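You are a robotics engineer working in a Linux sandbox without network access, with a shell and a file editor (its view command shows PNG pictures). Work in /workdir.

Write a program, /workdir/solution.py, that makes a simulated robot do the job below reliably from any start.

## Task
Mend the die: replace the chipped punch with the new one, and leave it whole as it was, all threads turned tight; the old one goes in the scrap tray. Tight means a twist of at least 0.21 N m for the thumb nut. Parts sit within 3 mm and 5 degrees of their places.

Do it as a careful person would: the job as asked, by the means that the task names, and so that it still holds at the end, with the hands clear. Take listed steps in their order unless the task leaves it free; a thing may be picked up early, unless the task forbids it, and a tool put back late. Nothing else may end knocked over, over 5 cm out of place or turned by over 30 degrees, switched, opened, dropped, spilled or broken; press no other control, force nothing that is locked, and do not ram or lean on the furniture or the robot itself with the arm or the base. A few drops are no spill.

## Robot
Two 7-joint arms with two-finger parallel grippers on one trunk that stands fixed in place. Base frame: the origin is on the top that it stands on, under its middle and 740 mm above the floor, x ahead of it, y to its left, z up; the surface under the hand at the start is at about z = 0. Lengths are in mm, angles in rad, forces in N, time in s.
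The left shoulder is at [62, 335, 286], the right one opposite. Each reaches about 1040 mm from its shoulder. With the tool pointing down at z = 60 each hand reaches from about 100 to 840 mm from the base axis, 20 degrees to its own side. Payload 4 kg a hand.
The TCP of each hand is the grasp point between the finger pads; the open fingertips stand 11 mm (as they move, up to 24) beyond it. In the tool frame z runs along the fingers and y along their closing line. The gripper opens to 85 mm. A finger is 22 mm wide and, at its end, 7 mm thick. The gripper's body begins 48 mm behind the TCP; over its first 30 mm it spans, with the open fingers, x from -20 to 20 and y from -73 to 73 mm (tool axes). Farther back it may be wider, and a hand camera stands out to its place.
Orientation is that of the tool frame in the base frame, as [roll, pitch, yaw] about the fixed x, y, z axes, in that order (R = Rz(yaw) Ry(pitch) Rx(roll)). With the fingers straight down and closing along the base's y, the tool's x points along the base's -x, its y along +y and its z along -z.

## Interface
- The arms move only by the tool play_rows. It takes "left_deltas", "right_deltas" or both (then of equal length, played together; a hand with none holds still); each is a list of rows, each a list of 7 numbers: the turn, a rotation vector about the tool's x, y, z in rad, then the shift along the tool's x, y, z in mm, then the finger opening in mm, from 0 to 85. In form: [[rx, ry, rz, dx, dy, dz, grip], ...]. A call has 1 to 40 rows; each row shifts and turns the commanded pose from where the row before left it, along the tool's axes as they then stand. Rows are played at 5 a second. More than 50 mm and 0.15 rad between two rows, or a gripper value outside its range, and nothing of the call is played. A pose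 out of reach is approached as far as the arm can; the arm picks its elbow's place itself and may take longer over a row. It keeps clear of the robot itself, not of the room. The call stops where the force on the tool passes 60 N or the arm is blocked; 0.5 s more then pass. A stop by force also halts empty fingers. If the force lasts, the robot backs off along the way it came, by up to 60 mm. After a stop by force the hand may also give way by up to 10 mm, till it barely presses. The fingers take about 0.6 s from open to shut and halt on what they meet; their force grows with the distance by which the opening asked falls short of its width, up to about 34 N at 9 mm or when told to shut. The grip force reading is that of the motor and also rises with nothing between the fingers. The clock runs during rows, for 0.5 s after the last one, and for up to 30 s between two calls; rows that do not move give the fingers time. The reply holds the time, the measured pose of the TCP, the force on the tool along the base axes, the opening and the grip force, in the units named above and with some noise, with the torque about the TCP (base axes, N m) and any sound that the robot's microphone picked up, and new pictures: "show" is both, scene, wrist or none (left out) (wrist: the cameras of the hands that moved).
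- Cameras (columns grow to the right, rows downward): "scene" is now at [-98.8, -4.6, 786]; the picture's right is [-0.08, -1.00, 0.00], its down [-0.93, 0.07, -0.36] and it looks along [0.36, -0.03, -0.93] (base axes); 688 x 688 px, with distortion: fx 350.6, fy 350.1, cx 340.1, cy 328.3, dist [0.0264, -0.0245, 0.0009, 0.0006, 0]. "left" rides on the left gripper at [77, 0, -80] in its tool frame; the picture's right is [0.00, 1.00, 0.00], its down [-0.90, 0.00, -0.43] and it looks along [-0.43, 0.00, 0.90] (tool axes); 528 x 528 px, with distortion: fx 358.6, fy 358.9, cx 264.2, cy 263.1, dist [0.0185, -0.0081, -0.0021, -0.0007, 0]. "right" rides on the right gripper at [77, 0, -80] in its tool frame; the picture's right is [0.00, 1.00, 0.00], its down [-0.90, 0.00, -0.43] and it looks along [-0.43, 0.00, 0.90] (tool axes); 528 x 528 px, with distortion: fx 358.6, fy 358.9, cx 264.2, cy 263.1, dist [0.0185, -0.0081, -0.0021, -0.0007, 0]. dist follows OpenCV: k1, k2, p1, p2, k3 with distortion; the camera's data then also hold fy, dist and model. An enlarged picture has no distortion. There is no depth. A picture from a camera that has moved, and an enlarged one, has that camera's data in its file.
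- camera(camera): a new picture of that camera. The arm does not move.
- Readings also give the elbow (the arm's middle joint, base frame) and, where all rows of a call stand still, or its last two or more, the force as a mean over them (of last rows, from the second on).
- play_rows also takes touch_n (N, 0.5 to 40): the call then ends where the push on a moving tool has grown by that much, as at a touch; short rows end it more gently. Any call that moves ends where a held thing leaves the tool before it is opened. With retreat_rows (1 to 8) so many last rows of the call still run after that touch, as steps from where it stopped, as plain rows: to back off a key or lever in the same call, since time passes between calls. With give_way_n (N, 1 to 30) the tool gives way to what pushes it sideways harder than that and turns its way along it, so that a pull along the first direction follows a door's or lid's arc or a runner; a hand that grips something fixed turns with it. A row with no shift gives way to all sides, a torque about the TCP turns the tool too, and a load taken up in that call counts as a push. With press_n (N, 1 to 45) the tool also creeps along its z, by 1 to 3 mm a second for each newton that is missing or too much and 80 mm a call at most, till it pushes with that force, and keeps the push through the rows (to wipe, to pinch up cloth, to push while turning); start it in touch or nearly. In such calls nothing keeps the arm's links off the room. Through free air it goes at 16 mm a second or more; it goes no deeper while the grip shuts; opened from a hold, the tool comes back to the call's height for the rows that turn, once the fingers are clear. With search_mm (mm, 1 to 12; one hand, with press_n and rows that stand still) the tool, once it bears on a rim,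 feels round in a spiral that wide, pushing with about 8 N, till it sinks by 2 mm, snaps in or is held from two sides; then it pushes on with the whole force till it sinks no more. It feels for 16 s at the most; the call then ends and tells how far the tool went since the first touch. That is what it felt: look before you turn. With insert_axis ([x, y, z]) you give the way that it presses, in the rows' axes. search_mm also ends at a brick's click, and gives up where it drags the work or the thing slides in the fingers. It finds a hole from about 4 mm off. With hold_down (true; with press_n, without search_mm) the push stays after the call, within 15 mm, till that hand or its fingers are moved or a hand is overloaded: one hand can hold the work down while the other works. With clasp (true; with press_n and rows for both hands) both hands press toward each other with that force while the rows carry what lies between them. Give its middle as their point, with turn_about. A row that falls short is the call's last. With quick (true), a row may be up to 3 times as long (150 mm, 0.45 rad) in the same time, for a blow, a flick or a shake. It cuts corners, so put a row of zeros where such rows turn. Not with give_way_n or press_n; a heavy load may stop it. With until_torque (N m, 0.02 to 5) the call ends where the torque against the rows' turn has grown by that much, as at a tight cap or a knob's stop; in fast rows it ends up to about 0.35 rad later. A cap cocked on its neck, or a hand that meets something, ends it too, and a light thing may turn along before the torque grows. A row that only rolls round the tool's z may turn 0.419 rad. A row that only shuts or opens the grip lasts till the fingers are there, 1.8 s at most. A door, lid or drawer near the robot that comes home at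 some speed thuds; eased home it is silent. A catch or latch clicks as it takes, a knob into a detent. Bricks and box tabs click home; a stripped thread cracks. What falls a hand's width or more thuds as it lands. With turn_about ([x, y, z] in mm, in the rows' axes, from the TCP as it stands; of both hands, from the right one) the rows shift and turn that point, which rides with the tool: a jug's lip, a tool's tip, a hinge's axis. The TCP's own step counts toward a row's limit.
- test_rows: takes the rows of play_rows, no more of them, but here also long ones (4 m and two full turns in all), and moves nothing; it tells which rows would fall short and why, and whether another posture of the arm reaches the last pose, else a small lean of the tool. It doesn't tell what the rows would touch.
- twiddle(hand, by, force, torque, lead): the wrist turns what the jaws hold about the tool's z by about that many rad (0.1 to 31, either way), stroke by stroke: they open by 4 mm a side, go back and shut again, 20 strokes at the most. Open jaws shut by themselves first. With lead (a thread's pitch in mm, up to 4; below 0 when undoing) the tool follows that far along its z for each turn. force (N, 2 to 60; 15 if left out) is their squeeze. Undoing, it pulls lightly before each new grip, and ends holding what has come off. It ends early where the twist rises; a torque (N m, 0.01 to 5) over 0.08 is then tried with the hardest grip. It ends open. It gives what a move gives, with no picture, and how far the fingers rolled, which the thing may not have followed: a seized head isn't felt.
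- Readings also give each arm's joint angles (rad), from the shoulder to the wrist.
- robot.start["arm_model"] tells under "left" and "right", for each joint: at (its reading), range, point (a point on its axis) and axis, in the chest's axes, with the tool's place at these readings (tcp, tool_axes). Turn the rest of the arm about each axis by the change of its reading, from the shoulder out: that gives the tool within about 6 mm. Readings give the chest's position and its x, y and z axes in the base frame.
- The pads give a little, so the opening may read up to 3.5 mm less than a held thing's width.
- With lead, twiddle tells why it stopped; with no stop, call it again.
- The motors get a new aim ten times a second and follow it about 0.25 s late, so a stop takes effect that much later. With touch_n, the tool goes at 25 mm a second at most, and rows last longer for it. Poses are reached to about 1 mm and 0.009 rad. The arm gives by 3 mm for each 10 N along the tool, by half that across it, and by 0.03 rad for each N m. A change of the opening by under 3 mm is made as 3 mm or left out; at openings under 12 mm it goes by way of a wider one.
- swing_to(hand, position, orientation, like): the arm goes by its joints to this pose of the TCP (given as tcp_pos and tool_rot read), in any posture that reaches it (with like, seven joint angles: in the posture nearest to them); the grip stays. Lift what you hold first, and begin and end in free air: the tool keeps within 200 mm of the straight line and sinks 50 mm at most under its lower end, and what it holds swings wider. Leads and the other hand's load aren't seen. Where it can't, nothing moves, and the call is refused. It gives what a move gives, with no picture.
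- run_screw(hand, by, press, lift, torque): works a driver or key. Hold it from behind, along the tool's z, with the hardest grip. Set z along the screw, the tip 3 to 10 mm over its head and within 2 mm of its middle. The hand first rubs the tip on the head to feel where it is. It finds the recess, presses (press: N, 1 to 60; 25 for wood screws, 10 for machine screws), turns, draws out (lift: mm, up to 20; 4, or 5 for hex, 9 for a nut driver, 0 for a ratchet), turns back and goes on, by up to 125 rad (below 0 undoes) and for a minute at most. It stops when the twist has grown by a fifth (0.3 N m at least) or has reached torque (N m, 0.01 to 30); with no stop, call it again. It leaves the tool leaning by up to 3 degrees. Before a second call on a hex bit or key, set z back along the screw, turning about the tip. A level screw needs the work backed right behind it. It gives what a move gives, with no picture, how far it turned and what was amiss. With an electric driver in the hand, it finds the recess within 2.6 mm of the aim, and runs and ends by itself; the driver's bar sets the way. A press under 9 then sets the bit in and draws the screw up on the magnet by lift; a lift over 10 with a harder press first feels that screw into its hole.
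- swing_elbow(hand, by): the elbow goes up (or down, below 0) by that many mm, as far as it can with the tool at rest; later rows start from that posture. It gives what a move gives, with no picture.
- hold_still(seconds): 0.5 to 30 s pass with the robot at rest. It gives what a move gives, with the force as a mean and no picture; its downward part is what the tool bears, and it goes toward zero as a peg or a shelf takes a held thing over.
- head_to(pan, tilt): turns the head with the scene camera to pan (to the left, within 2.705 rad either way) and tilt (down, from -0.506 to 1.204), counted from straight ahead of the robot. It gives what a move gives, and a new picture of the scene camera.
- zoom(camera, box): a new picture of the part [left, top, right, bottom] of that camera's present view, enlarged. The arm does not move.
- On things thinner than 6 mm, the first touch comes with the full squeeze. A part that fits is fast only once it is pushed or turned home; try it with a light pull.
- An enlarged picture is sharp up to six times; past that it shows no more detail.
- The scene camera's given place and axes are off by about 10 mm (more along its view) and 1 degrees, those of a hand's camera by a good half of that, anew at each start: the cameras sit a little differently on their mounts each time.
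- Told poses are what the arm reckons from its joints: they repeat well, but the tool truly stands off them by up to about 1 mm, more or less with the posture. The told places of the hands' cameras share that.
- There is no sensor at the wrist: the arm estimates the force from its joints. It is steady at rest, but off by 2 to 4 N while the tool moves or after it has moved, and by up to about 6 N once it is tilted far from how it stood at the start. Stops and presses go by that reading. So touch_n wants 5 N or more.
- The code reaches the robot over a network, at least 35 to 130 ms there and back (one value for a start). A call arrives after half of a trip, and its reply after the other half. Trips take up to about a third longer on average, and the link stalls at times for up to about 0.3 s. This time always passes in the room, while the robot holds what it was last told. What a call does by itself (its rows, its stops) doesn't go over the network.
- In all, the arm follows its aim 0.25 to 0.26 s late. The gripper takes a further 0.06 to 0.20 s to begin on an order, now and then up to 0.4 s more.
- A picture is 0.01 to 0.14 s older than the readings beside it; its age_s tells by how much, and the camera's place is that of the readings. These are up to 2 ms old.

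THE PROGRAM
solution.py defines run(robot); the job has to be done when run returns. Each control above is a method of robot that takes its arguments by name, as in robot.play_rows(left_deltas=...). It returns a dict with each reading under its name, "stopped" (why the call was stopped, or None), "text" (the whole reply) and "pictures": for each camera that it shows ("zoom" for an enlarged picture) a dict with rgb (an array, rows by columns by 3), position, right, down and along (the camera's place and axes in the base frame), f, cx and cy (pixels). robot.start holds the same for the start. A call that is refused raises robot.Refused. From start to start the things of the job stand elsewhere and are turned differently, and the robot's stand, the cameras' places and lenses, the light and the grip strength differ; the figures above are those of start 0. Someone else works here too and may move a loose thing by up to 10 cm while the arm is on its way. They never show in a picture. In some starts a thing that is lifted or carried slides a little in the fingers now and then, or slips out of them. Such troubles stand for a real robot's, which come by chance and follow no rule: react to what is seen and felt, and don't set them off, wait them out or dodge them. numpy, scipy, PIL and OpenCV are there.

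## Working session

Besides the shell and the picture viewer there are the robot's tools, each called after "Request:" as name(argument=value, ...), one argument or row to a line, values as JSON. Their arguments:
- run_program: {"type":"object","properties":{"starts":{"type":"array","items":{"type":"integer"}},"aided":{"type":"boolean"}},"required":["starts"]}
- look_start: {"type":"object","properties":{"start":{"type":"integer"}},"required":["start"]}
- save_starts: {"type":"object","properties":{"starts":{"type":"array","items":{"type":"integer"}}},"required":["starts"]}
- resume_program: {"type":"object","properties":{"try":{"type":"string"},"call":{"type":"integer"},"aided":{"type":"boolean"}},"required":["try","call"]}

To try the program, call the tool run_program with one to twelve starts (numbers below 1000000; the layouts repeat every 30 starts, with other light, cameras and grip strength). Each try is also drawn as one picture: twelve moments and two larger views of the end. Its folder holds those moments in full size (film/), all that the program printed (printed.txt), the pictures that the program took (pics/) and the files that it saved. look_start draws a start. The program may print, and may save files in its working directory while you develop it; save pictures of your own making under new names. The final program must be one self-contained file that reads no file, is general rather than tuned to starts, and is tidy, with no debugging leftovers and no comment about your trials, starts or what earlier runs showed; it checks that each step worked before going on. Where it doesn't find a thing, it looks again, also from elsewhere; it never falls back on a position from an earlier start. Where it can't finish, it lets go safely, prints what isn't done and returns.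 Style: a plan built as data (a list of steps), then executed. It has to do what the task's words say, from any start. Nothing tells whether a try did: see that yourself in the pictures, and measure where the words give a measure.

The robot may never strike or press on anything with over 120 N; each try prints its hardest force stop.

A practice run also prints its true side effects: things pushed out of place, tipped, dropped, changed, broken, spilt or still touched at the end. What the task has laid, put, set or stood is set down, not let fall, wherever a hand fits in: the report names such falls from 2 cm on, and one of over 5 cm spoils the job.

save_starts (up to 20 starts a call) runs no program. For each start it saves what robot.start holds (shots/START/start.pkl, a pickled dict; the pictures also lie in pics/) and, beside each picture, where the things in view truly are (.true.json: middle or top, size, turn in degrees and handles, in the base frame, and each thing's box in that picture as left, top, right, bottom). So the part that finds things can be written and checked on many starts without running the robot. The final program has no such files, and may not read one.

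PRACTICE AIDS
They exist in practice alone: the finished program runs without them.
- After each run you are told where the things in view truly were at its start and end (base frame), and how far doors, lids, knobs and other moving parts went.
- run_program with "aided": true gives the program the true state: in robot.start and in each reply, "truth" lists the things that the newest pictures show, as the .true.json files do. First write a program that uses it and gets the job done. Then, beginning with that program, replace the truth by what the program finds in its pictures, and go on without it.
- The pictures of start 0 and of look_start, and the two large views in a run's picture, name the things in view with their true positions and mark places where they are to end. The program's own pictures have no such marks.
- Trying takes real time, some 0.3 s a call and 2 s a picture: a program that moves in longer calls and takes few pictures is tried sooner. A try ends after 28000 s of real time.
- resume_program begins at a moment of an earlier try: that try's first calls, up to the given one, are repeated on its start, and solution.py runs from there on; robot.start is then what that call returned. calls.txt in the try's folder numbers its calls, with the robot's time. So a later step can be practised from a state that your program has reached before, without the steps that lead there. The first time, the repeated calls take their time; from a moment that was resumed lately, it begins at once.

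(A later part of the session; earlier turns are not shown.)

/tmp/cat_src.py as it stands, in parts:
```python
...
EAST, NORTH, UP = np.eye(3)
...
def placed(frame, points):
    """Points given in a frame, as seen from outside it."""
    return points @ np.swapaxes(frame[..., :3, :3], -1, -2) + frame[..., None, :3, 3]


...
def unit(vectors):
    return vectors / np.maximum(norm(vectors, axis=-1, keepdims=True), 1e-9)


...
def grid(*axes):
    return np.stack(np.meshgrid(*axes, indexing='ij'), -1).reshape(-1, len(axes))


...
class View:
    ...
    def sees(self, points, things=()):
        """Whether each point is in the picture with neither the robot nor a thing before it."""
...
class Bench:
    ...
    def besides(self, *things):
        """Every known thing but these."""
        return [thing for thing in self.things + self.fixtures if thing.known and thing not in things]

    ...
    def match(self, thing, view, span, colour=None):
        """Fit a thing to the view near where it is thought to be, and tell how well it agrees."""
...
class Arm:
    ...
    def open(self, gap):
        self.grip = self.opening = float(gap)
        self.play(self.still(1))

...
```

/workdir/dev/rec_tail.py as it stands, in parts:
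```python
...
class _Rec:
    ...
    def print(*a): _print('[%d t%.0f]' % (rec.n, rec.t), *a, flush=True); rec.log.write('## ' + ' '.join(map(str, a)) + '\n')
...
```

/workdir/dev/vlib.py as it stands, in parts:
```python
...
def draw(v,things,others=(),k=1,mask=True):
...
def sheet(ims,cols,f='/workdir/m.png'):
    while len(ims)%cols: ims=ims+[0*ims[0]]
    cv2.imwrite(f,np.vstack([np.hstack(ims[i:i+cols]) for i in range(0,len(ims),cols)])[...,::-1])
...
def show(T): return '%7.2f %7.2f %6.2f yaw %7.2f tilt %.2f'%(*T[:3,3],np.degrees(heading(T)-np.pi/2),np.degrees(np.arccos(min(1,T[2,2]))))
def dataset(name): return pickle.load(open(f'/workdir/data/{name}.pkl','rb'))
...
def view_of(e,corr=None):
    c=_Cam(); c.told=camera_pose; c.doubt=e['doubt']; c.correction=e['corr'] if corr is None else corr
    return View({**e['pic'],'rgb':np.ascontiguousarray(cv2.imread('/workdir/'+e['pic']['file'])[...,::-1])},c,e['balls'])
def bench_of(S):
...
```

View /workdir/m.png

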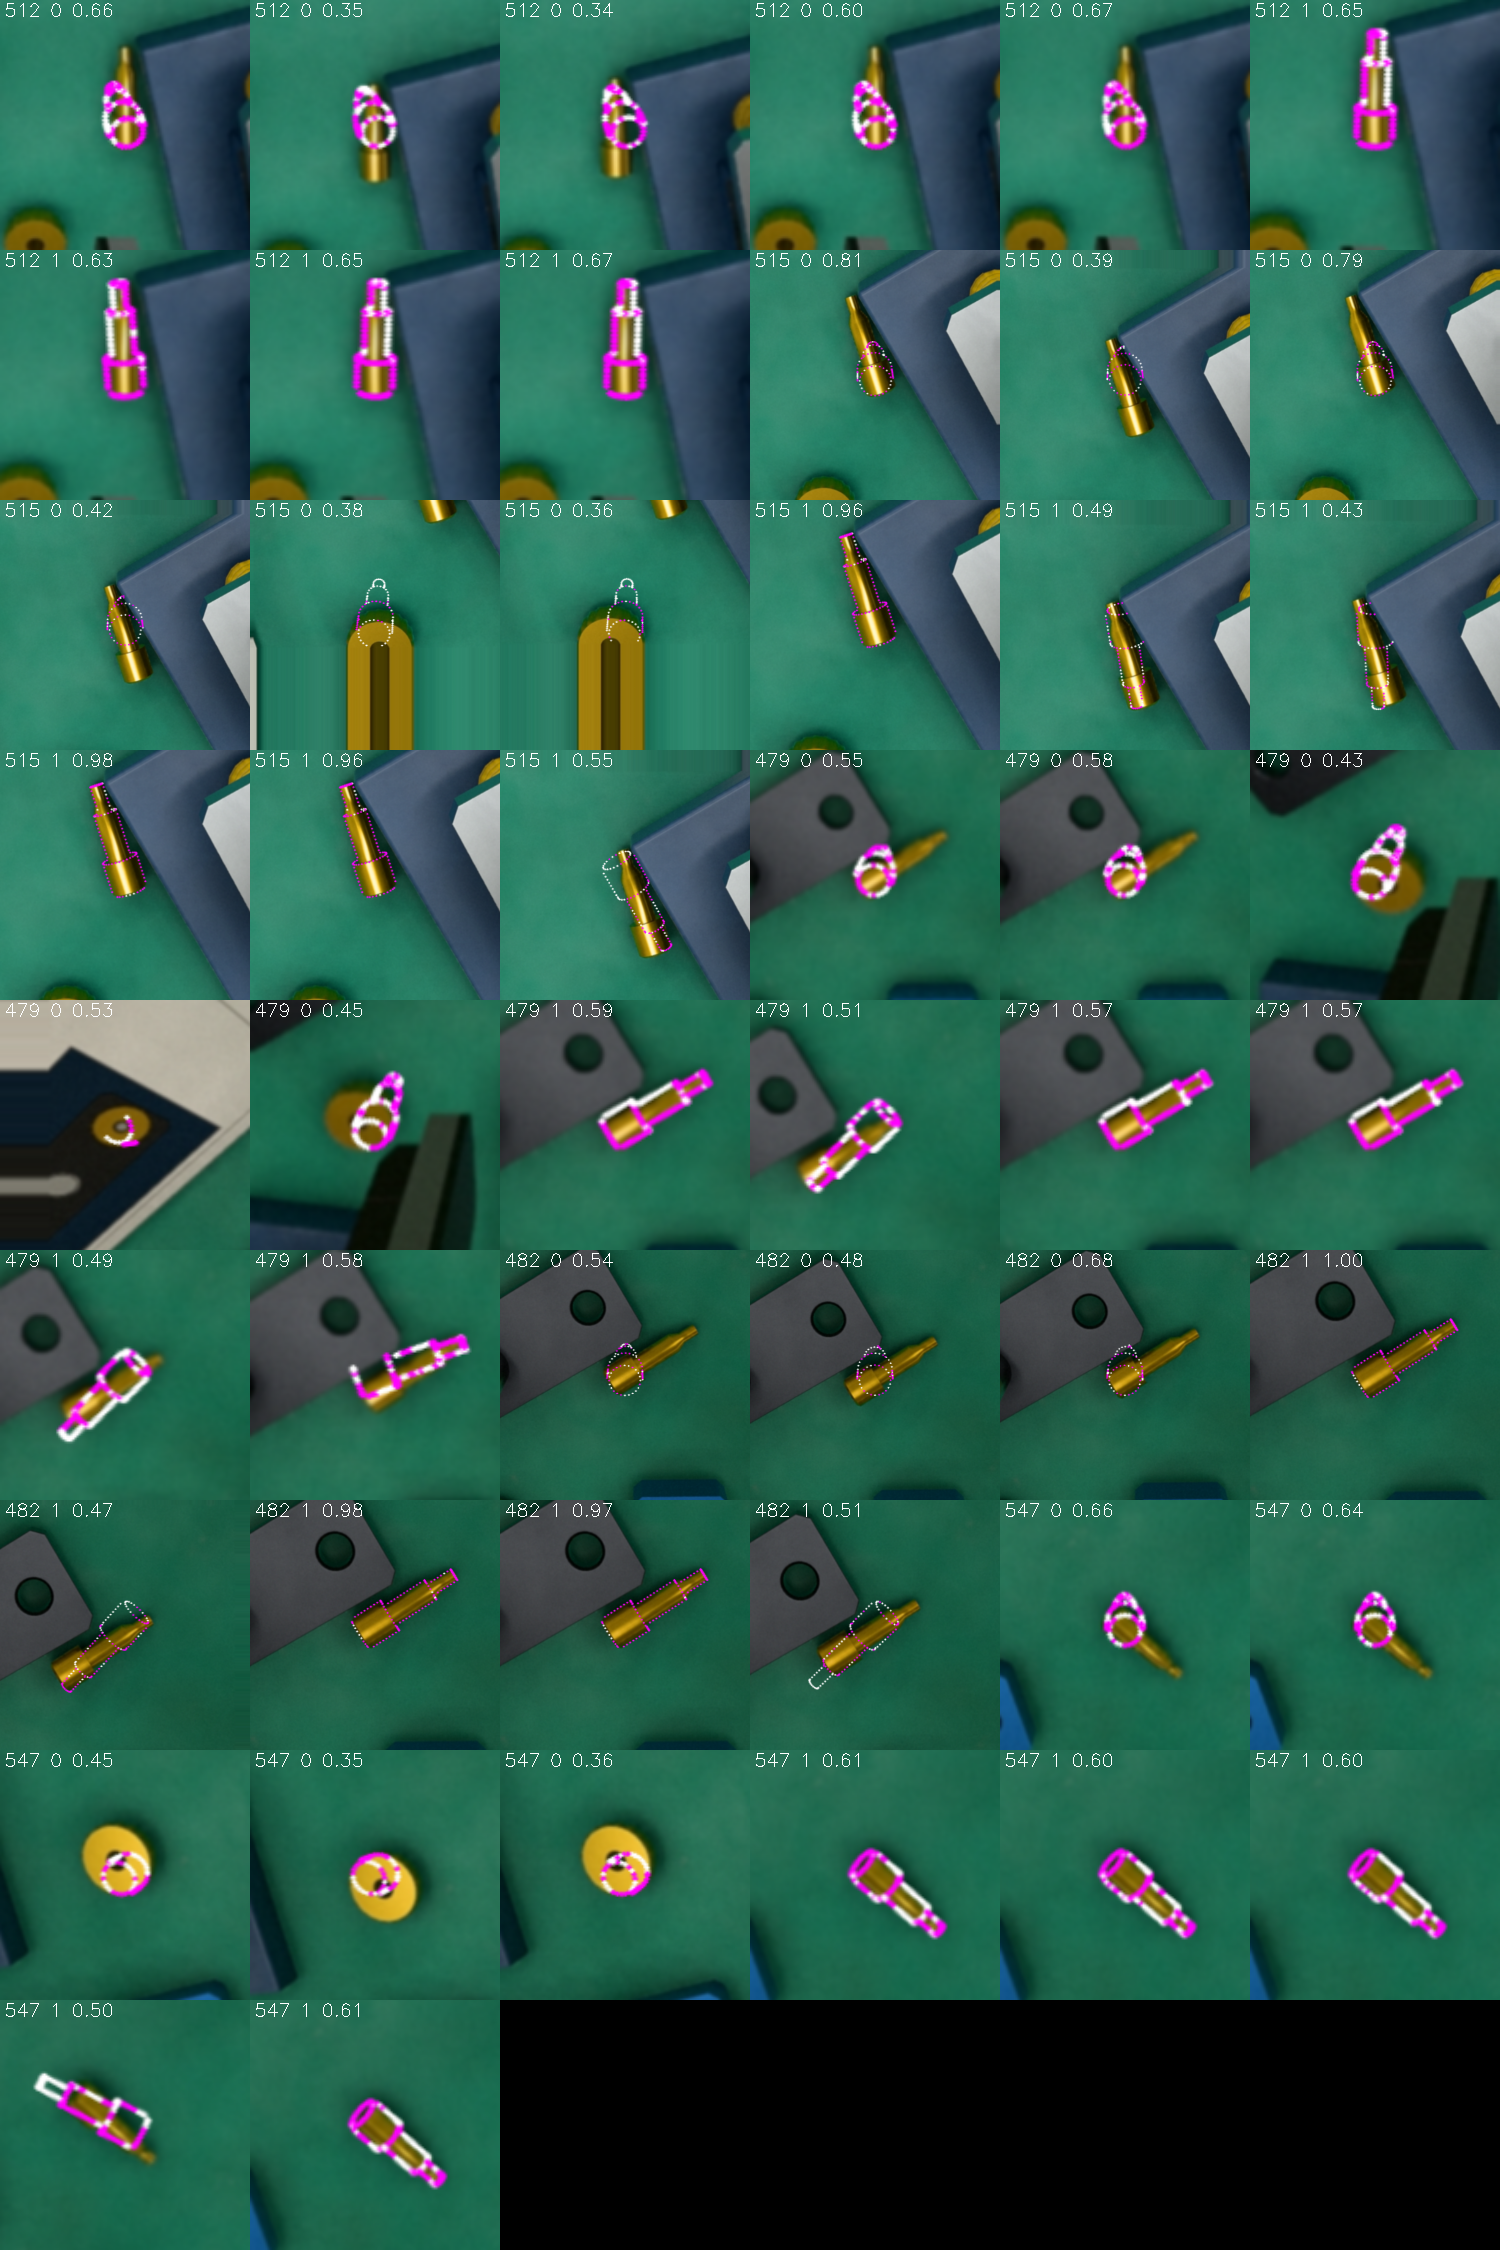

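```bash
cd /workdir && cat > dev/slips2.py <<'EOF'
import re,glob
for f in sorted(glob.glob('/workdir/runs/0[12]*/log.txt')):
    if f.split('/')[3]<'016' or f.split('/')[3][:3]=='024': continue
    L=open(f).read().splitlines(); step=''; pick=None
    for l in L:
        if l.startswith('## ') and not l.startswith('##  '): step=l[3:]
        m=re.match(r'(\d+) t([\d.]+) R\d+ (\w+) \[([^\]]*)\] [lr] \[([^\]]*)\]',l)
        if not m: continue
        p=[float(x) for x in m[5].split(',')]; t=float(m[2])
        if '<shut' in m[4]: pick=(t,p)
        if 'held thing left' in l or 'stopped (' in l and ' gap 0.0' in l:
            print(f.split('/')[3],m[1],step[:30].ljust(30),m[4][:28].ljust(28),'dt %.1f'%(t-pick[0]),'z %.0f>%.0f'%(pick[1][2],p[2]),'dxy %.0f'%((p[0]-pick[1][0])**2+(p[1]-pick[1][1])**2)**.5)
EOF
python dev/slips2.py; cat dev/rec_tail.py
```

```text
016_start48 579 put back the shank plate       swing<travel<travel<look_at  dt 46.6 z 24>319 dxy 712
017_start40 216 unscrew the second nut         swing<travel<get_over<put    dt 33.1 z 130>171 dxy 96
018_start81 134 unscrew the first nut          play<follow<move<travel      dt 12.2 z 132>170 dxy 2
019_start101 262 lift off the shank plate       swing<travel<travel<look_bel dt 10.2 z 112>172 dxy 104
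019_start134 158 unscrew the first nut          swing<travel<get_over<put    dt 18.1 z 132>172 dxy 246
019_start134 663 put back the shank plate       play<feel<lift<draw          dt 3.4 z 26>42 dxy 0
019_start134 735 put back the shank plate       play<follow<move<align       dt 63.6 z 27>154 dxy 265
019_start93 251 lift off the shank plate       play<approach<lower<put      dt 15.2 z 112>114 dxy 118
019_start97 346 lift off the shank plate       play<follow<move<travel      dt 6.0 z 113>156 dxy 1
020_start127 567 put back the shank plate       play<follow<move<travel      dt 5.0 z 38>170 dxy 1
020_start141 461 put back the shank plate       play<follow<move<travel      dt 5.3 z 37>171 dxy 1
023_start196 352 put the chipped punch in the s swing<travel<get_over<put    dt 10.4 z 98>223 dxy 266
023_start197 378 put the chipped punch in the s swing<travel<get_over<put    dt 13.3 z 98>212 dxy 351
023_start197 411 put the chipped punch in the s swing<travel<get_over<put    dt 31.2 z 28>189 dxy 354
023_start197 580 screw the first nut on tight   play<follow<move<travel      dt 5.1 z 25>164 dxy 1
023_start203 579 screw the first nut on tight   play<follow<move<travel      dt 5.1 z 25>171 dxy 0
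025_start230 490 screw the first nut on tight   play<follow<move<travel      dt 5.0 z 25>144 dxy 1
025_start232 951 screw the second nut on tight  play<follow<move<travel      dt 5.1 z 26>169 dxy 1
025_start233 482 put in the new punch           swing<travel<get_over<put    dt 7.0 z 58>212 dxy 53
025_start236 371 lift off the shank plate       play<feel<lift<draw          dt 4.3 z 125>157 dxy 0
025_start236 508 put in the new punch           swing<travel<get_over<put    dt 7.2 z 59>291 dxy 117
025_start237 475 put in the new punch           swing<travel<get_over<put    dt 6.8 z 58>193 dxy 103


# ---- DEV RECORDER
import pickle as _pk, time as _time, traceback as _tb, sys as _sys
class _Rec:
    def __init__(s, robot):
        s.r, s.Refused, s.start = robot, robot.Refused, robot.start
        s.f = open('rec.pkl', 'wb'); s.log = open('log.txt', 'w'); s.n = 0; s.t = 0; s.t0 = _time.time()
        s.dump('start', {}, robot.start)
    def dump(s, name, k, r):
        if isinstance(r, dict):
            r = dict(r); r['pictures'] = {c: {**p, 'rgb': (p['rgb'].shape, int(p['rgb'].sum()))} for c, p in r.get('pictures', {}).items()}
        _pk.dump((name, k, r), s.f); s.f.flush()
    def __getattr__(s, name):
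        def call(**k):
            s.n += 1; fr = _sys._getframe(2); st = []
            while fr and fr.f_code.co_name != 'perform': st.append(fr.f_code.co_name); fr = fr.f_back
            try: r = getattr(s.r, name)(**k)
            except s.Refused as e:
                s.dump(name, k, str(e)); s.log.write('%d %s REFUSED %s\n' % (s.n, name, e)); raise
            s.dump(name, k, r); s.t = r.get('t', s.t)
            h = k.get('hand') or next((x[:-7] for x in k if x.endswith('_deltas')), None); x = ''
            if h and h + '_tcp_pos' in r:
                x = '%s %s rot %s F %s tz %s gap %s gf %s' % (h[0], *(np.round(r[h + '_' + w], 2).tolist() for w in ('tcp_pos', 'tool_rot', 'contact_force')), r[h + '_ft_torque'][2], r[h + '_finger_gap'], r[h + '_grip_force'])
            if name == 'test_rows': x = r['text'][:150]
            if name == 'zoom': x = '%s %s' % (k['camera'], k['box'])
            snd = ' '.join(l for l in r['text'].splitlines() if 'sound' in l or 'heard' in l)
            s.log.write('%d t%.1f R%.0f %s [%s] %s %s %s\n' % (s.n, s.t, _time.time() - s.t0, name, '<'.join(st[:4]), x, r['stopped'] or '', snd)); s.log.flush()
            return r
        return call
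_run, _print = run, print
def run(robot):
    global print
    rec = _Rec(robot)
    def print(*a): _print('[%d t%.0f]' % (rec.n, rec.t), *a, flush=True); rec.log.write('## ' + ' '.join(map(str, a)) + '\n')
    _run(rec)
```

```bash
cd /workdir && cat > dev/t20.py <<'EOF'
"""leaflet in hand views"""
exec(open('/workdir/dev/vlib.py').read())
ims=[]
for run in sys.argv[1:]:
    k=0
    for e in dataset(run):
        if e['cam']=='scene' or e['doubt']>2 or e['pic']['f']>400: continue
        b=bench_of(e['after']); t=b.leaflet
        if not t.known: continue
        v=view_of(e); o=b.besides(t)
        foot=placed(t.pose,grid(np.linspace(-205,205,42),[-148.5],[0]))
        seen=v.sees(foot+2*UP+unit(v.eye-foot)*2,o)
        if seen.sum()<12: continue
        k+=1
        if k in(1,3): ims.append(cv2.resize(draw(v,[t],o,2,False),(500,500),interpolation=cv2.INTER_AREA)); print(run,e['n'],seen.sum(),show(t.pose))
sheet(ims[:9],3)
EOF
python dev/t20.py 025_start230 025_start236 025_start237 025_start232 025_start257
```

```text
025_start230 131 31  311.97    8.43 132.50 yaw  -53.47 tilt 59.42
025_start230 495 42  311.97    8.43 132.50 yaw  -53.47 tilt 59.42
025_start236 48 17  315.67  -21.87 132.50 yaw  -62.14 tilt 59.42
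025_start236 343 29  315.67  -21.87 132.50 yaw  -62.14 tilt 59.42
025_start237 47 13  384.16   16.28 132.50 yaw  -39.26 tilt 59.42
025_start237 316 37  384.16   16.28 132.50 yaw  -39.26 tilt 59.42
025_start232 46 26  420.20 -139.29 132.50 yaw  -38.41 tilt 59.42
025_start232 479 21  420.20 -139.29 132.50 yaw  -38.41 tilt 59.42
025_start257 47 16  371.74  -23.60 132.50 yaw  -24.92 tilt 59.42
025_start257 260 18  371.74  -23.60 132.50 yaw  -24.92 tilt 59.42
```

View /workdir/m.png

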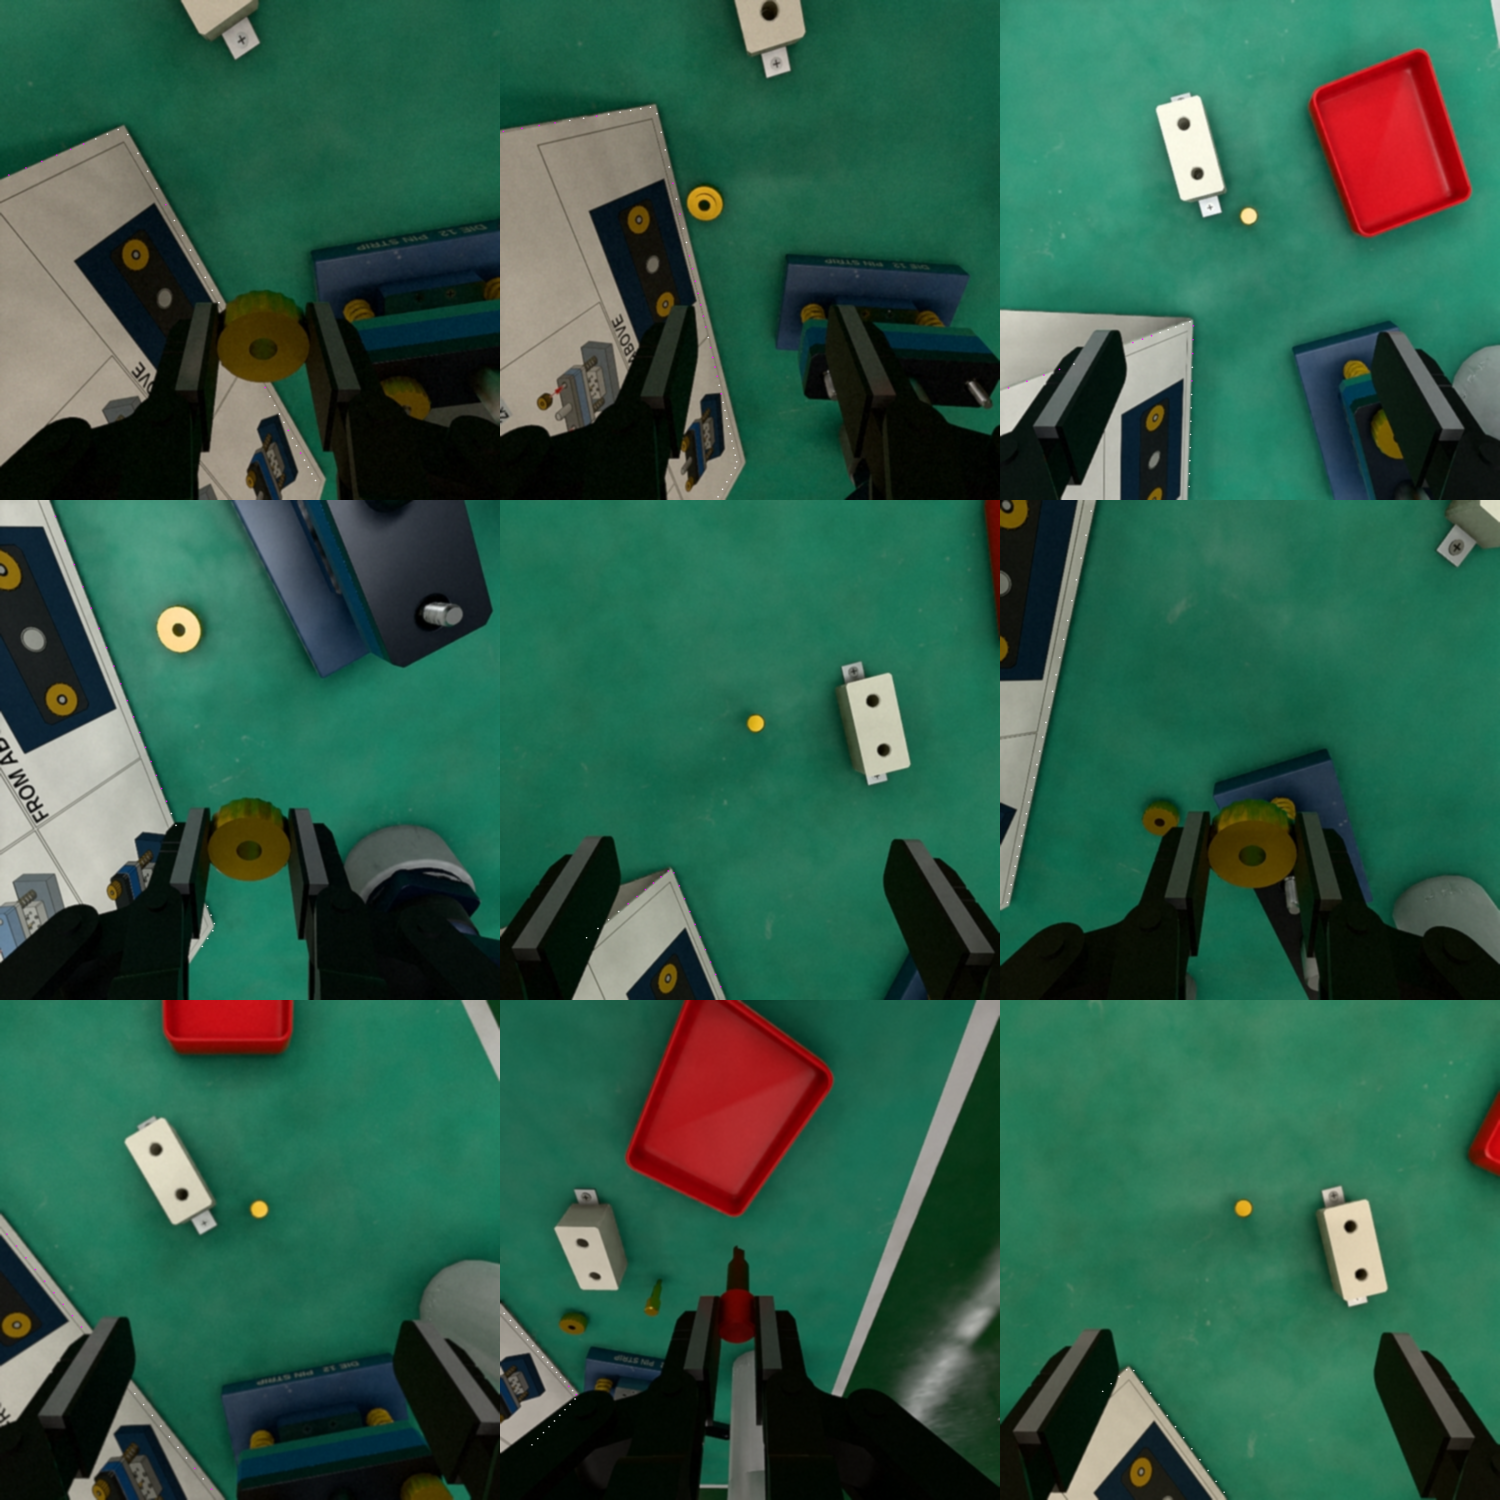

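```bash
cd /workdir; wc -l src/*.py; cat src/f_job.py
```

```text
  358 src/a_base.py
  331 src/b_vision.py
  213 src/c_bench.py
  384 src/d_arm.py
  216 src/e_shop.py
  447 src/f_job.py
 1949 total


# ------------------------------------------------------------------------------------ handling

LEANS = np.radians([0, 15, -15, 30, -30, 45, -45, 60, -60])
OFFERS = grid(np.arange(-2.8, 2.8, 1.1), np.arange(-2.2, 2.3, 1.1), [0, -.02, .02])     # shifts in x and y, and turns
OFFERS = ranked(OFFERS, norm((OFFERS + (.9, 0, 0)) * (1, 1.1, 70), axis=-1))    # with which a part is tried on the die
MIRRORING = 'other'     # the colour of a part close to the hand, which it mirrors
TIGHT = .35         # N m: the twist that a nut must be felt to hold, which is 0.21 and a margin for noise
LEAD = PITCH / (2 * np.pi)


class Job(Shop):
    """What the hands do."""

    def __init__(self, robot):
        super().__init__(robot)
        self.tries = Counter()      # how often each hand and lean has been tried in the present step

    def find(self, thing):
        """A search leads far and high, so it is made with empty hands."""
        if not thing.known:
            self.recover(put_down=True)
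        super().find(thing)

    # Choosing a hold

    def rate_holds(self, arm, part, tools, places):
        """The cost of each pose of the tool with the part in its place: there, over it, and for seeing it."""
        hand, obstacles = hand_on(part), self.obstacles(arm, part)
        screens = [thing for thing in obstacles if thing is not self.bench.die]
        tops = placed(places, (part.body.top + 3) * UP[None])[:, 0]
        costs = np.where(arm.blind(raised(tools, 40), tops, screens), np.inf, arm.rate(tools, hand, obstacles))
        able = np.isfinite(costs)
        if able.any():
            above, behind = (np.where(arm.blind(over, tops[able], screens), np.inf, arm.rate(over, hand, obstacles))
                             for over in hovers(tools[able], places[0, 2, 3]))
            costs[able] += np.minimum(above, behind + 40)
        return costs

    def placings(self, arm, part, hold, targets):
        """The targets at which the arm can let go of the part held thus, best first; the least cost; the drop."""
        rolled = targets @ spun(np.pi)      # a part that lies is the same with its other side up
        slopes = [(each @ inv(hold))[:, 2, 2] for each in (targets, rolled)]
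        targets = np.where((slopes[1] < slopes[0] - .1)[:, None, None], rolled, targets)[np.minimum(*slopes) < -.4]
        for drop, first in itertools.product((1, 6, 11), range(0, len(targets), 240)):
            some = targets[first:first + 240]
            costs = self.rate_holds(arm, part, raised(some @ inv(hold), drop), some) + np.arange(len(some)) / 8
            if np.isfinite(costs).any():
                return ranked(some, costs), costs.min() + first / 8 + 20 * drop, drop
        return targets[:0], np.inf, 0

    def holds(self, part, targets):
        """The ways (arm, lean, grasps) to take the part so that it can be brought to a target, best first."""
        options, best = [], np.inf
        for lean, arm in itertools.product(LEANS, self.arms):
            cost = 300 * abs(lean) + 40 * (arm is not self.arms[0]) + 50 * self.tries[arm.name, lean]
            if cost < best:
                grasps = part.grasps(lean)
                costs = self.rate_holds(arm, part, grasps, np.broadcast_to(part.pose, grasps.shape))
                for alike in [costs < np.inf] if part.round else np.diag(costs < np.inf):
                    if alike.any():
                        costs[alike] += self.placings(arm, part, part.held_by(grasps[alike][0]), targets)[1]
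                if np.isfinite(costs).any():
                    options.append((cost + costs.min(), arm, lean, ranked(grasps, costs)))
                    best = min(best, options[-1][0])
        return [option[1:] for option in sorted(options, key=lambda option: option[0])]

    def stopover(self, part, targets):
        """Poses on the bench to which one hold brings the part and from which another takes it on, if there are any."""
        start = part.pose
        spots = self.bench.spots(part, spacing=10) if self.holds(part, part.turnings(start)) else []
        postures = sorted(part.postures, key=lambda posture: abs(posture[2, 2] - start[2, 2]))
        for spot, posture in itertools.product(spots[7 * self.tries.total()::5][:120], postures):
            part.pose = spot @ posture
            onward = self.holds(part, targets[::1 + len(targets) // 240])
            part.pose = start
            if onward and self.holds(part, part.turnings(spot @ posture)):
                return part.turnings(spot @ posture)
        return []

    # Taking up

    def hover(self, arm, part, grasps):
        """Bring the open hand over the part, and measure it from there."""
        self.engage(arm)
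        arm.open(part.opening)
        self.get_over(arm, grasps, part.pose[2, 3])
        if part.carrier is self.bench.die:
            self.locate(arm, part.carrier)
        self.locate(arm, part)

    def straddle(self, arm, part, lean=0.):
        """From over the part, lower the open fingers to either side of it."""
        lift = part.handle_height + 14
        arm.approach(raised(part.grasp_like(arm.pose, lean), lift))
        self.locate(arm, part, MIRRORING)
        grasp = part.grasp_like(arm.pose, lean)
        arm.align(raised(grasp, lift))
        if arm.feel(grasp[2, 3] - arm.pose[2, 3], 8, pace=3):
            if arm.pose[2, 3] > grasp[2, 3] + 3:
                raise Mishap(f'the fingers met something at the {part.name}')
            arm.move(raised(arm.pose, 2))

    def draw(self, arm, part, force):
        """Lift the gripped part clear, and tell whether it came; one that holds fast is left where it is."""
        start, carrier = arm.pose, part.carrier
        arm.load, part.local, part.carrier = part, part.held_by(start), arm
        if not (arm.lift(6, force, pace=1) and arm.lift(part.entry if carrier else 10, force + 6, pace=3)):
            if arm.grips(part):
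                arm.move(start)
                part.hand_over(carrier)
                arm.load = None
                return False
        self.check_grip(arm)
        return True

    def take(self, part, targets):
        """Take the part up with a hold that suits one of the targets."""
        for arm, lean, grasps in self.holds(part, targets):
            self.tries[arm.name, lean] += 1
            try:
                self.hover(arm, part, grasps)
            except NoWay:
                continue
            self.straddle(arm, part, lean)
            arm.shut(part)
            if not self.draw(arm, part, 20):
                raise Mishap(f'the {part.name} is stuck')
            return
        raise NoWay(f'neither hand gets at the {part.name}')

    # Putting down

    @staticmethod
    def check_grip(arm):
        if not arm.grips(arm.load):
            raise Mishap(f'the {arm.load.name} has slipped out of the fingers')

    def check_hold(self, arm):
        """Measure how the part lies in the fingers, where it may have slid."""
        self.check_grip(arm)
        part, before = arm.load, arm.load.local
        view = self.view(arm.camera, part.centre, part.extent + 10)
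        spans, leeway = [6, 0, 8, 0, .2, 0], [2, 1.5, 1.5, .01, .04, .01]
        if fit(view, [part], self.bench.besides(part), spans, leeway, arm.pose[:3, :3], MIRRORING) < .7 * MATCH:
            part.local = before

    def look_below(self, arm, carrier, target):
        """Check the place where the held part is to go; a plate is held aside for that."""
        part, over = arm.load, arm.pose
        if part.body.width:
            point = (carrier.pose @ target if carrier else target)[:3, 3]
            goals, costs = [], []
            for side in (-100, 100, -70, 70):
                offset = 0, side, over[2, 3] - point[2]
                lookouts, cost = self.lookouts(arm, point, offset, heading(over), self.bench.things)
                goals.append(lookouts)
                costs.append(cost - abs(side))
            self.travel(arm, ranked(np.concatenate(goals), np.concatenate(costs)))
        if carrier:
            self.locate(arm, carrier)
        else:
            self.bench.refresh(self.view(arm.camera))
            if self.bench.room(part, target[None])[0] < 6:
                raise Mishap(f'there is no room for the {part.name} after all')
        if part.body.width:
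            self.travel(arm, over[None])

    def lower(self, arm, carrier, target, drop):
        """Lower the held part until it rests at the target, which is given in the carrier's frame."""
        part, fitting = arm.load, carrier is self.bench.die
        entry = part.entry if fitting else 12 + drop
        drop = 9 if fitting and part.body.flanks else drop      # a punch that far in slides home by itself
        offers = OFFERS[(OFFERS[:, 2] == 0) | (not part.round)][:16] if fitting else np.zeros((2, 3))

        def goal(x=0, y=0, twist=0):
            shift = pose(pointing(heading(arm.pose)) @ (x, y, 0))
            return shift @ (carrier.pose @ target if carrier else target) @ spun(twist) @ inv(part.local)

        self.check_hold(arm)
        arm.approach(raised(goal(), entry))
        for offer in offers:
            self.check_hold(arm)
            arm.align(raised(goal(*offer), entry))
            touched = arm.feel(goal()[2, 3] - 14 - arm.pose[2, 3], 6)
            if fitting and part.body.width and arm.pose[2, 3] > goal()[2, 3] + 2 and part.pose[2, 3] < SHOULDER - 3:
                touched = arm.feel(goal()[2, 3] - 8 - arm.pose[2, 3], 10)       # the plate only rubs on the posts
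            self.check_grip(arm)
            if touched and arm.pose[2, 3] < goal()[2, 3] + drop + 2:
                return
            arm.move(raised(arm.pose, goal()[2, 3] + entry - arm.pose[2, 3]), pace=6)
        raise Mishap(f'the {part.name} does not go down')

    def put(self, arm, carrier, targets):
        """Put the held part down at one of the targets, and see that it is there."""
        part = arm.load
        self.check_hold(arm)
        targets, _, drop = self.placings(arm, part, part.local, targets)
        if not len(targets):
            raise NoWay(f'the {part.name} cannot be put there as it is held')
        target = targets[self.get_over(arm, raised(targets @ inv(part.local), drop), targets[0, 2, 3])]
        target = inv(carrier.pose) @ target if carrier else target
        self.look_below(arm, carrier, target)
        self.lower(arm, carrier, target, drop)
        arm.open(part.opening)
        arm.load, part.carrier, part.local, part.doubt = None, carrier, target, 1
        arm.move(raised(arm.pose, 45), pace=10)
        try:
            self.locate(arm, part)
        except Mishap:
            if carrier is not self.bench.tray:
                raise
            self.locate(arm, carrier)       # it has rolled over between the tray's walls, red on red
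            self.bench.enter(part, carrier.pose @ PUNCH_LYING, doubt=1)

    def shift(self, part, spots):
        """Move a part to one of these poses on the bench."""
        self.take(part, spots)
        self.put(part.carrier, None, spots)

    def make_room(self, part):
        """Move the part to an open place or, if it is hemmed in, the nearest part that can be moved."""
        loose = [thing for thing in self.bench.besides() if isinstance(thing, Part) and thing.carrier is None]
        distances = {thing: thing.distance(part.centre[None])[0] for thing in loose}
        for thing in sorted((thing for thing in loose if distances[thing] < 90), key=distances.get):
            spots = self.bench.spots(thing, spacing=8, wanted=100) @ thing.posture
            if self.holds(thing, spots):
                self.inspect(thing)
                return self.shift(thing, spots)
        raise NoWay(f'no hold brings the {part.name} there')

    def carry(self, part, carrier):
        """Take the part up, changing the hold by way of the bench if need be, and put it on the carrier."""
        if not self.holds(part, self.targets(part, carrier)):
            spots = self.stopover(part, self.targets(part, carrier))
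            if not len(spots):
                self.make_room(part)
                raise Mishap(f'room had to be made for the {part.name}')
            self.shift(part, spots)
        self.take(part, self.targets(part, carrier))
        self.put(part.carrier, carrier, self.targets(part, carrier))

    def bring(self, part, carrier):
        """See to it that the part is on the die, in the tray or, with no carrier, on the bench."""
        bench = self.bench
        for thing in (bench.die, carrier or bench.die, part):
            self.find(thing)
        if part.carrier in self.arms:
            self.put(part.carrier, carrier, self.targets(part, carrier))
        elif part.carrier is not carrier:
            if part.doubt > 2:
                self.inspect(part)
            if part in bench.nuts and not part.upright:
                self.carry(part, None)
            self.carry(part, carrier)

    def targets(self, part, carrier):
        """The poses in which the part may be put on this carrier."""
        if carrier is None:
            return self.bench.spots(part)
        if carrier is self.bench.die:
            return part.turnings(carrier.pose @ part.seat)
        floors = carrier.pose @ pose(grid([0, -20, 20], [0], [TRAY_FLOOR]))
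        return np.concatenate([*map(part.turnings, floors), floors[0] @ spun(HEADINGS) @ PUNCH_LYING])

    # Turning nuts

    def reach_nut(self, nut):
        """Set the fingers of the hand that has most room to turn on either side of the nut."""
        options = []
        for arm in self.arms:
            grasps = nut.grasps(0.)
            costs = arm.rate(grasps, hand_rising(nut), self.obstacles(arm, nut))
            free = np.isfinite(costs)
            room = sum(np.cumprod([np.roll(free, way * step) for step in range(12)], axis=0).sum(0) for way in (1, -1))
            if free.any():
                merit = room.max() - 3 * (arm is not self.arms[0]) - 6 * self.tries[arm.name, 0]
                options.append((merit, arm, ranked(grasps, costs - 20 * room)))
        for _, arm, grasps in sorted(options, key=lambda option: -option[0]):
            self.tries[arm.name, 0] += 1
            try:
                self.hover(arm, nut, grasps)
            except NoWay:
                continue
            self.straddle(arm, nut)
            return arm
        raise NoWay(f'neither hand gets at the {nut.name}')

    def strokes(self, nut, way):
        """Set the open hand at the nut for stroke after stroke.  Yields the arm, the nut's height and the stroke."""
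        arm = self.reach_nut(nut)
        back, forth = (arm.free_roll(each, hand_rising(nut), self.around(arm, nut)) for each in (-way, way))
        back, stroke = min(back, 6), min(back + forth, 6)
        if stroke < 2.4 * TRIAL:
            raise Mishap(f'there is no room to turn the {nut.name}')
        start = heading(arm.pose) + way * back
        for _ in range(int(2 * THREAD / LEAD / stroke)):
            if arm.roll(-way * back):
                raise Mishap(f'the {arm.name} hand met something')
            self.locate(arm, nut, MIRRORING)
            arm.align(nut.grasp_like(arm.pose))
            yield arm, nut.local[2, 3] - NUT_HOME, stroke
            back = wrapped(way * (start - heading(arm.pose)) - 3) + 3

    def unscrew(self, nut):
        """Turn the nut up its stud until a light pull takes it off."""
        for arm, height, stroke in self.strokes(nut, -1):
            rise = min(stroke * LEAD, max(THREAD - height, 0))
            arm.shut(nut)
            arm.roll(-stroke, rise)
            nut.pose = raised(nut.pose, rise)
            if height + rise > THREAD - 2.5 and self.draw(arm, nut, 8):
                return
            arm.open(nut.opening)
        raise Mishap(f'the {nut.name} does not come off')

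    def screw_down(self, nut):
        """Turn the nut down its stud until it sits on the plate and has held a twist in two strokes."""
        held = []
        for arm, height, stroke in self.strokes(nut, 1):
            nearly_home = height - stroke * LEAD < 3
            angle = min(stroke - 2 * TRIAL * nearly_home, 2 * TRIAL if held else np.inf)
            sink = min(angle * LEAD, max(height, 0))
            arm.shut(nut)
            arm.roll(angle, -sink, pace=.1 if nearly_home else .2, until_torque=1.8 * TIGHT)
            nut.pose = raised(nut.pose, -sink)
            peak = max(arm.reading('ft_torque')[2], *arm.torques()) if nearly_home else 0
            arm.open(nut.opening)
            twist = peak - np.mean(arm.torques()) if nearly_home else 0
            if twist > TIGHT:
                held.append(twist)
            if len(held) >= 2 and height < 3.5:
                arm.move(raised(arm.pose, 45), pace=10)
                self.locate(arm, nut)
                print(f'the {nut.name} holds a twist of {held[-1]:.2f} N m')
                return
        raise Mishap(f'the {nut.name} does not come tight')

    # Steps

    def take_off(self, part):
        self.find(self.bench.die)
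        self.find(part)
        if part in self.bench.nuts and part.carrier is self.bench.die:
            self.unscrew(part)
        self.bring(part, None)

    def scrap(self, part):
        self.bring(part, self.bench.tray)

    def put_on(self, part):
        self.bring(part, self.bench.die)
        if part in self.bench.nuts:
            self.screw_down(part)

    def set_aside(self, arm):
        """Put what the hand holds on the bench, upright if that can be done."""
        part = arm.load
        for posture in part.postures:
            try:
                return self.put(arm, None, self.bench.spots(part) @ posture)
            except NoWay:
                continue
        raise NoWay(f'there is no place for the {part.name}')

    def recover(self, put_down):
        """After a mishap, free the hands and raise them; what is still held may be put on the bench."""
        for arm in self.arms:
            if arm.load and not arm.grips(arm.load):
                arm.load.lose()
                arm.load = None
            if not arm.load and arm.grip != arm.opening:
                arm.open(arm.opening)
            if arm.pose[2, 3] < SAFE + 25:
                with contextlib.suppress(NoWay):
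                    arm.feel(SAFE + 30 - arm.pose[2, 3], 20, pace=5)
            if arm.load and put_down:
                self.set_aside(arm)

    def start_afresh(self, things):
        """Empty the hands, look at the bench anew and doubt what is known of these things."""
        self.recover(put_down=True)
        for thing in things:
            if thing.carrier is None:
                thing.lose()
        if self.head:
            self.survey()

    def perform(self, action, things):
        """Do one step, trying again after each mishap.  Tells whether it is done."""
        self.tries.clear()
        last = None
        for attempt in range(12):
            try:
                if attempt % 4 == 3:
                    self.start_afresh(things)
                elif attempt:
                    self.recover(put_down=isinstance(last, NoWay) and attempt % 2 == 0)
                action(self, *things)
                return True
            except Mishap as mishap:
                print(f'  {mishap}')
                last = mishap
        return False

    def give_up(self):
        """Put down what is held and take the hands away, as far as that can be done."""
        for put_down in (True, True, False):
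            try:
                self.recover(put_down)
                self.rest_both()
                return
            except Mishap as mishap:
                print(f'  {mishap}')


# ---------------------------------------------------------------------------------------- plan

PLAN = [
    ('look round', Job.look_round),
    ('take stock of the bench', Job.take_stock),
    ('find the scrap tray', Job.find, 'scrap tray'),
    ('find the new punch', Job.find, 'new punch'),
    ('unscrew the first nut', Job.take_off, 'first nut'),
    ('unscrew the second nut', Job.take_off, 'second nut'),
    ('lift off the shank plate', Job.take_off, 'shank plate'),
    ('lift off the backing plate', Job.take_off, 'backing plate'),
    ('put the chipped punch in the scrap tray', Job.scrap, 'chipped punch'),
    ('put in the new punch', Job.put_on, 'new punch'),
    ('put back the backing plate', Job.put_on, 'backing plate'),
    ('put back the shank plate', Job.put_on, 'shank plate'),
    ('screw the first nut on tight', Job.put_on, 'first nut'),
    ('screw the second nut on tight', Job.put_on, 'second nut'),
    ('take the hands away', Job.rest_both),
]


def run(robot):
    job = Job(robot)
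    for number, (text, action, *names) in enumerate(PLAN):
        print(text)
        if not job.perform(action, [job.bench[name] for name in names]):
            job.give_up()
            print('Not done: ' + '; '.join(step[0] for step in PLAN[number:]) + '.')
            return
    print('The die is mended.')
```

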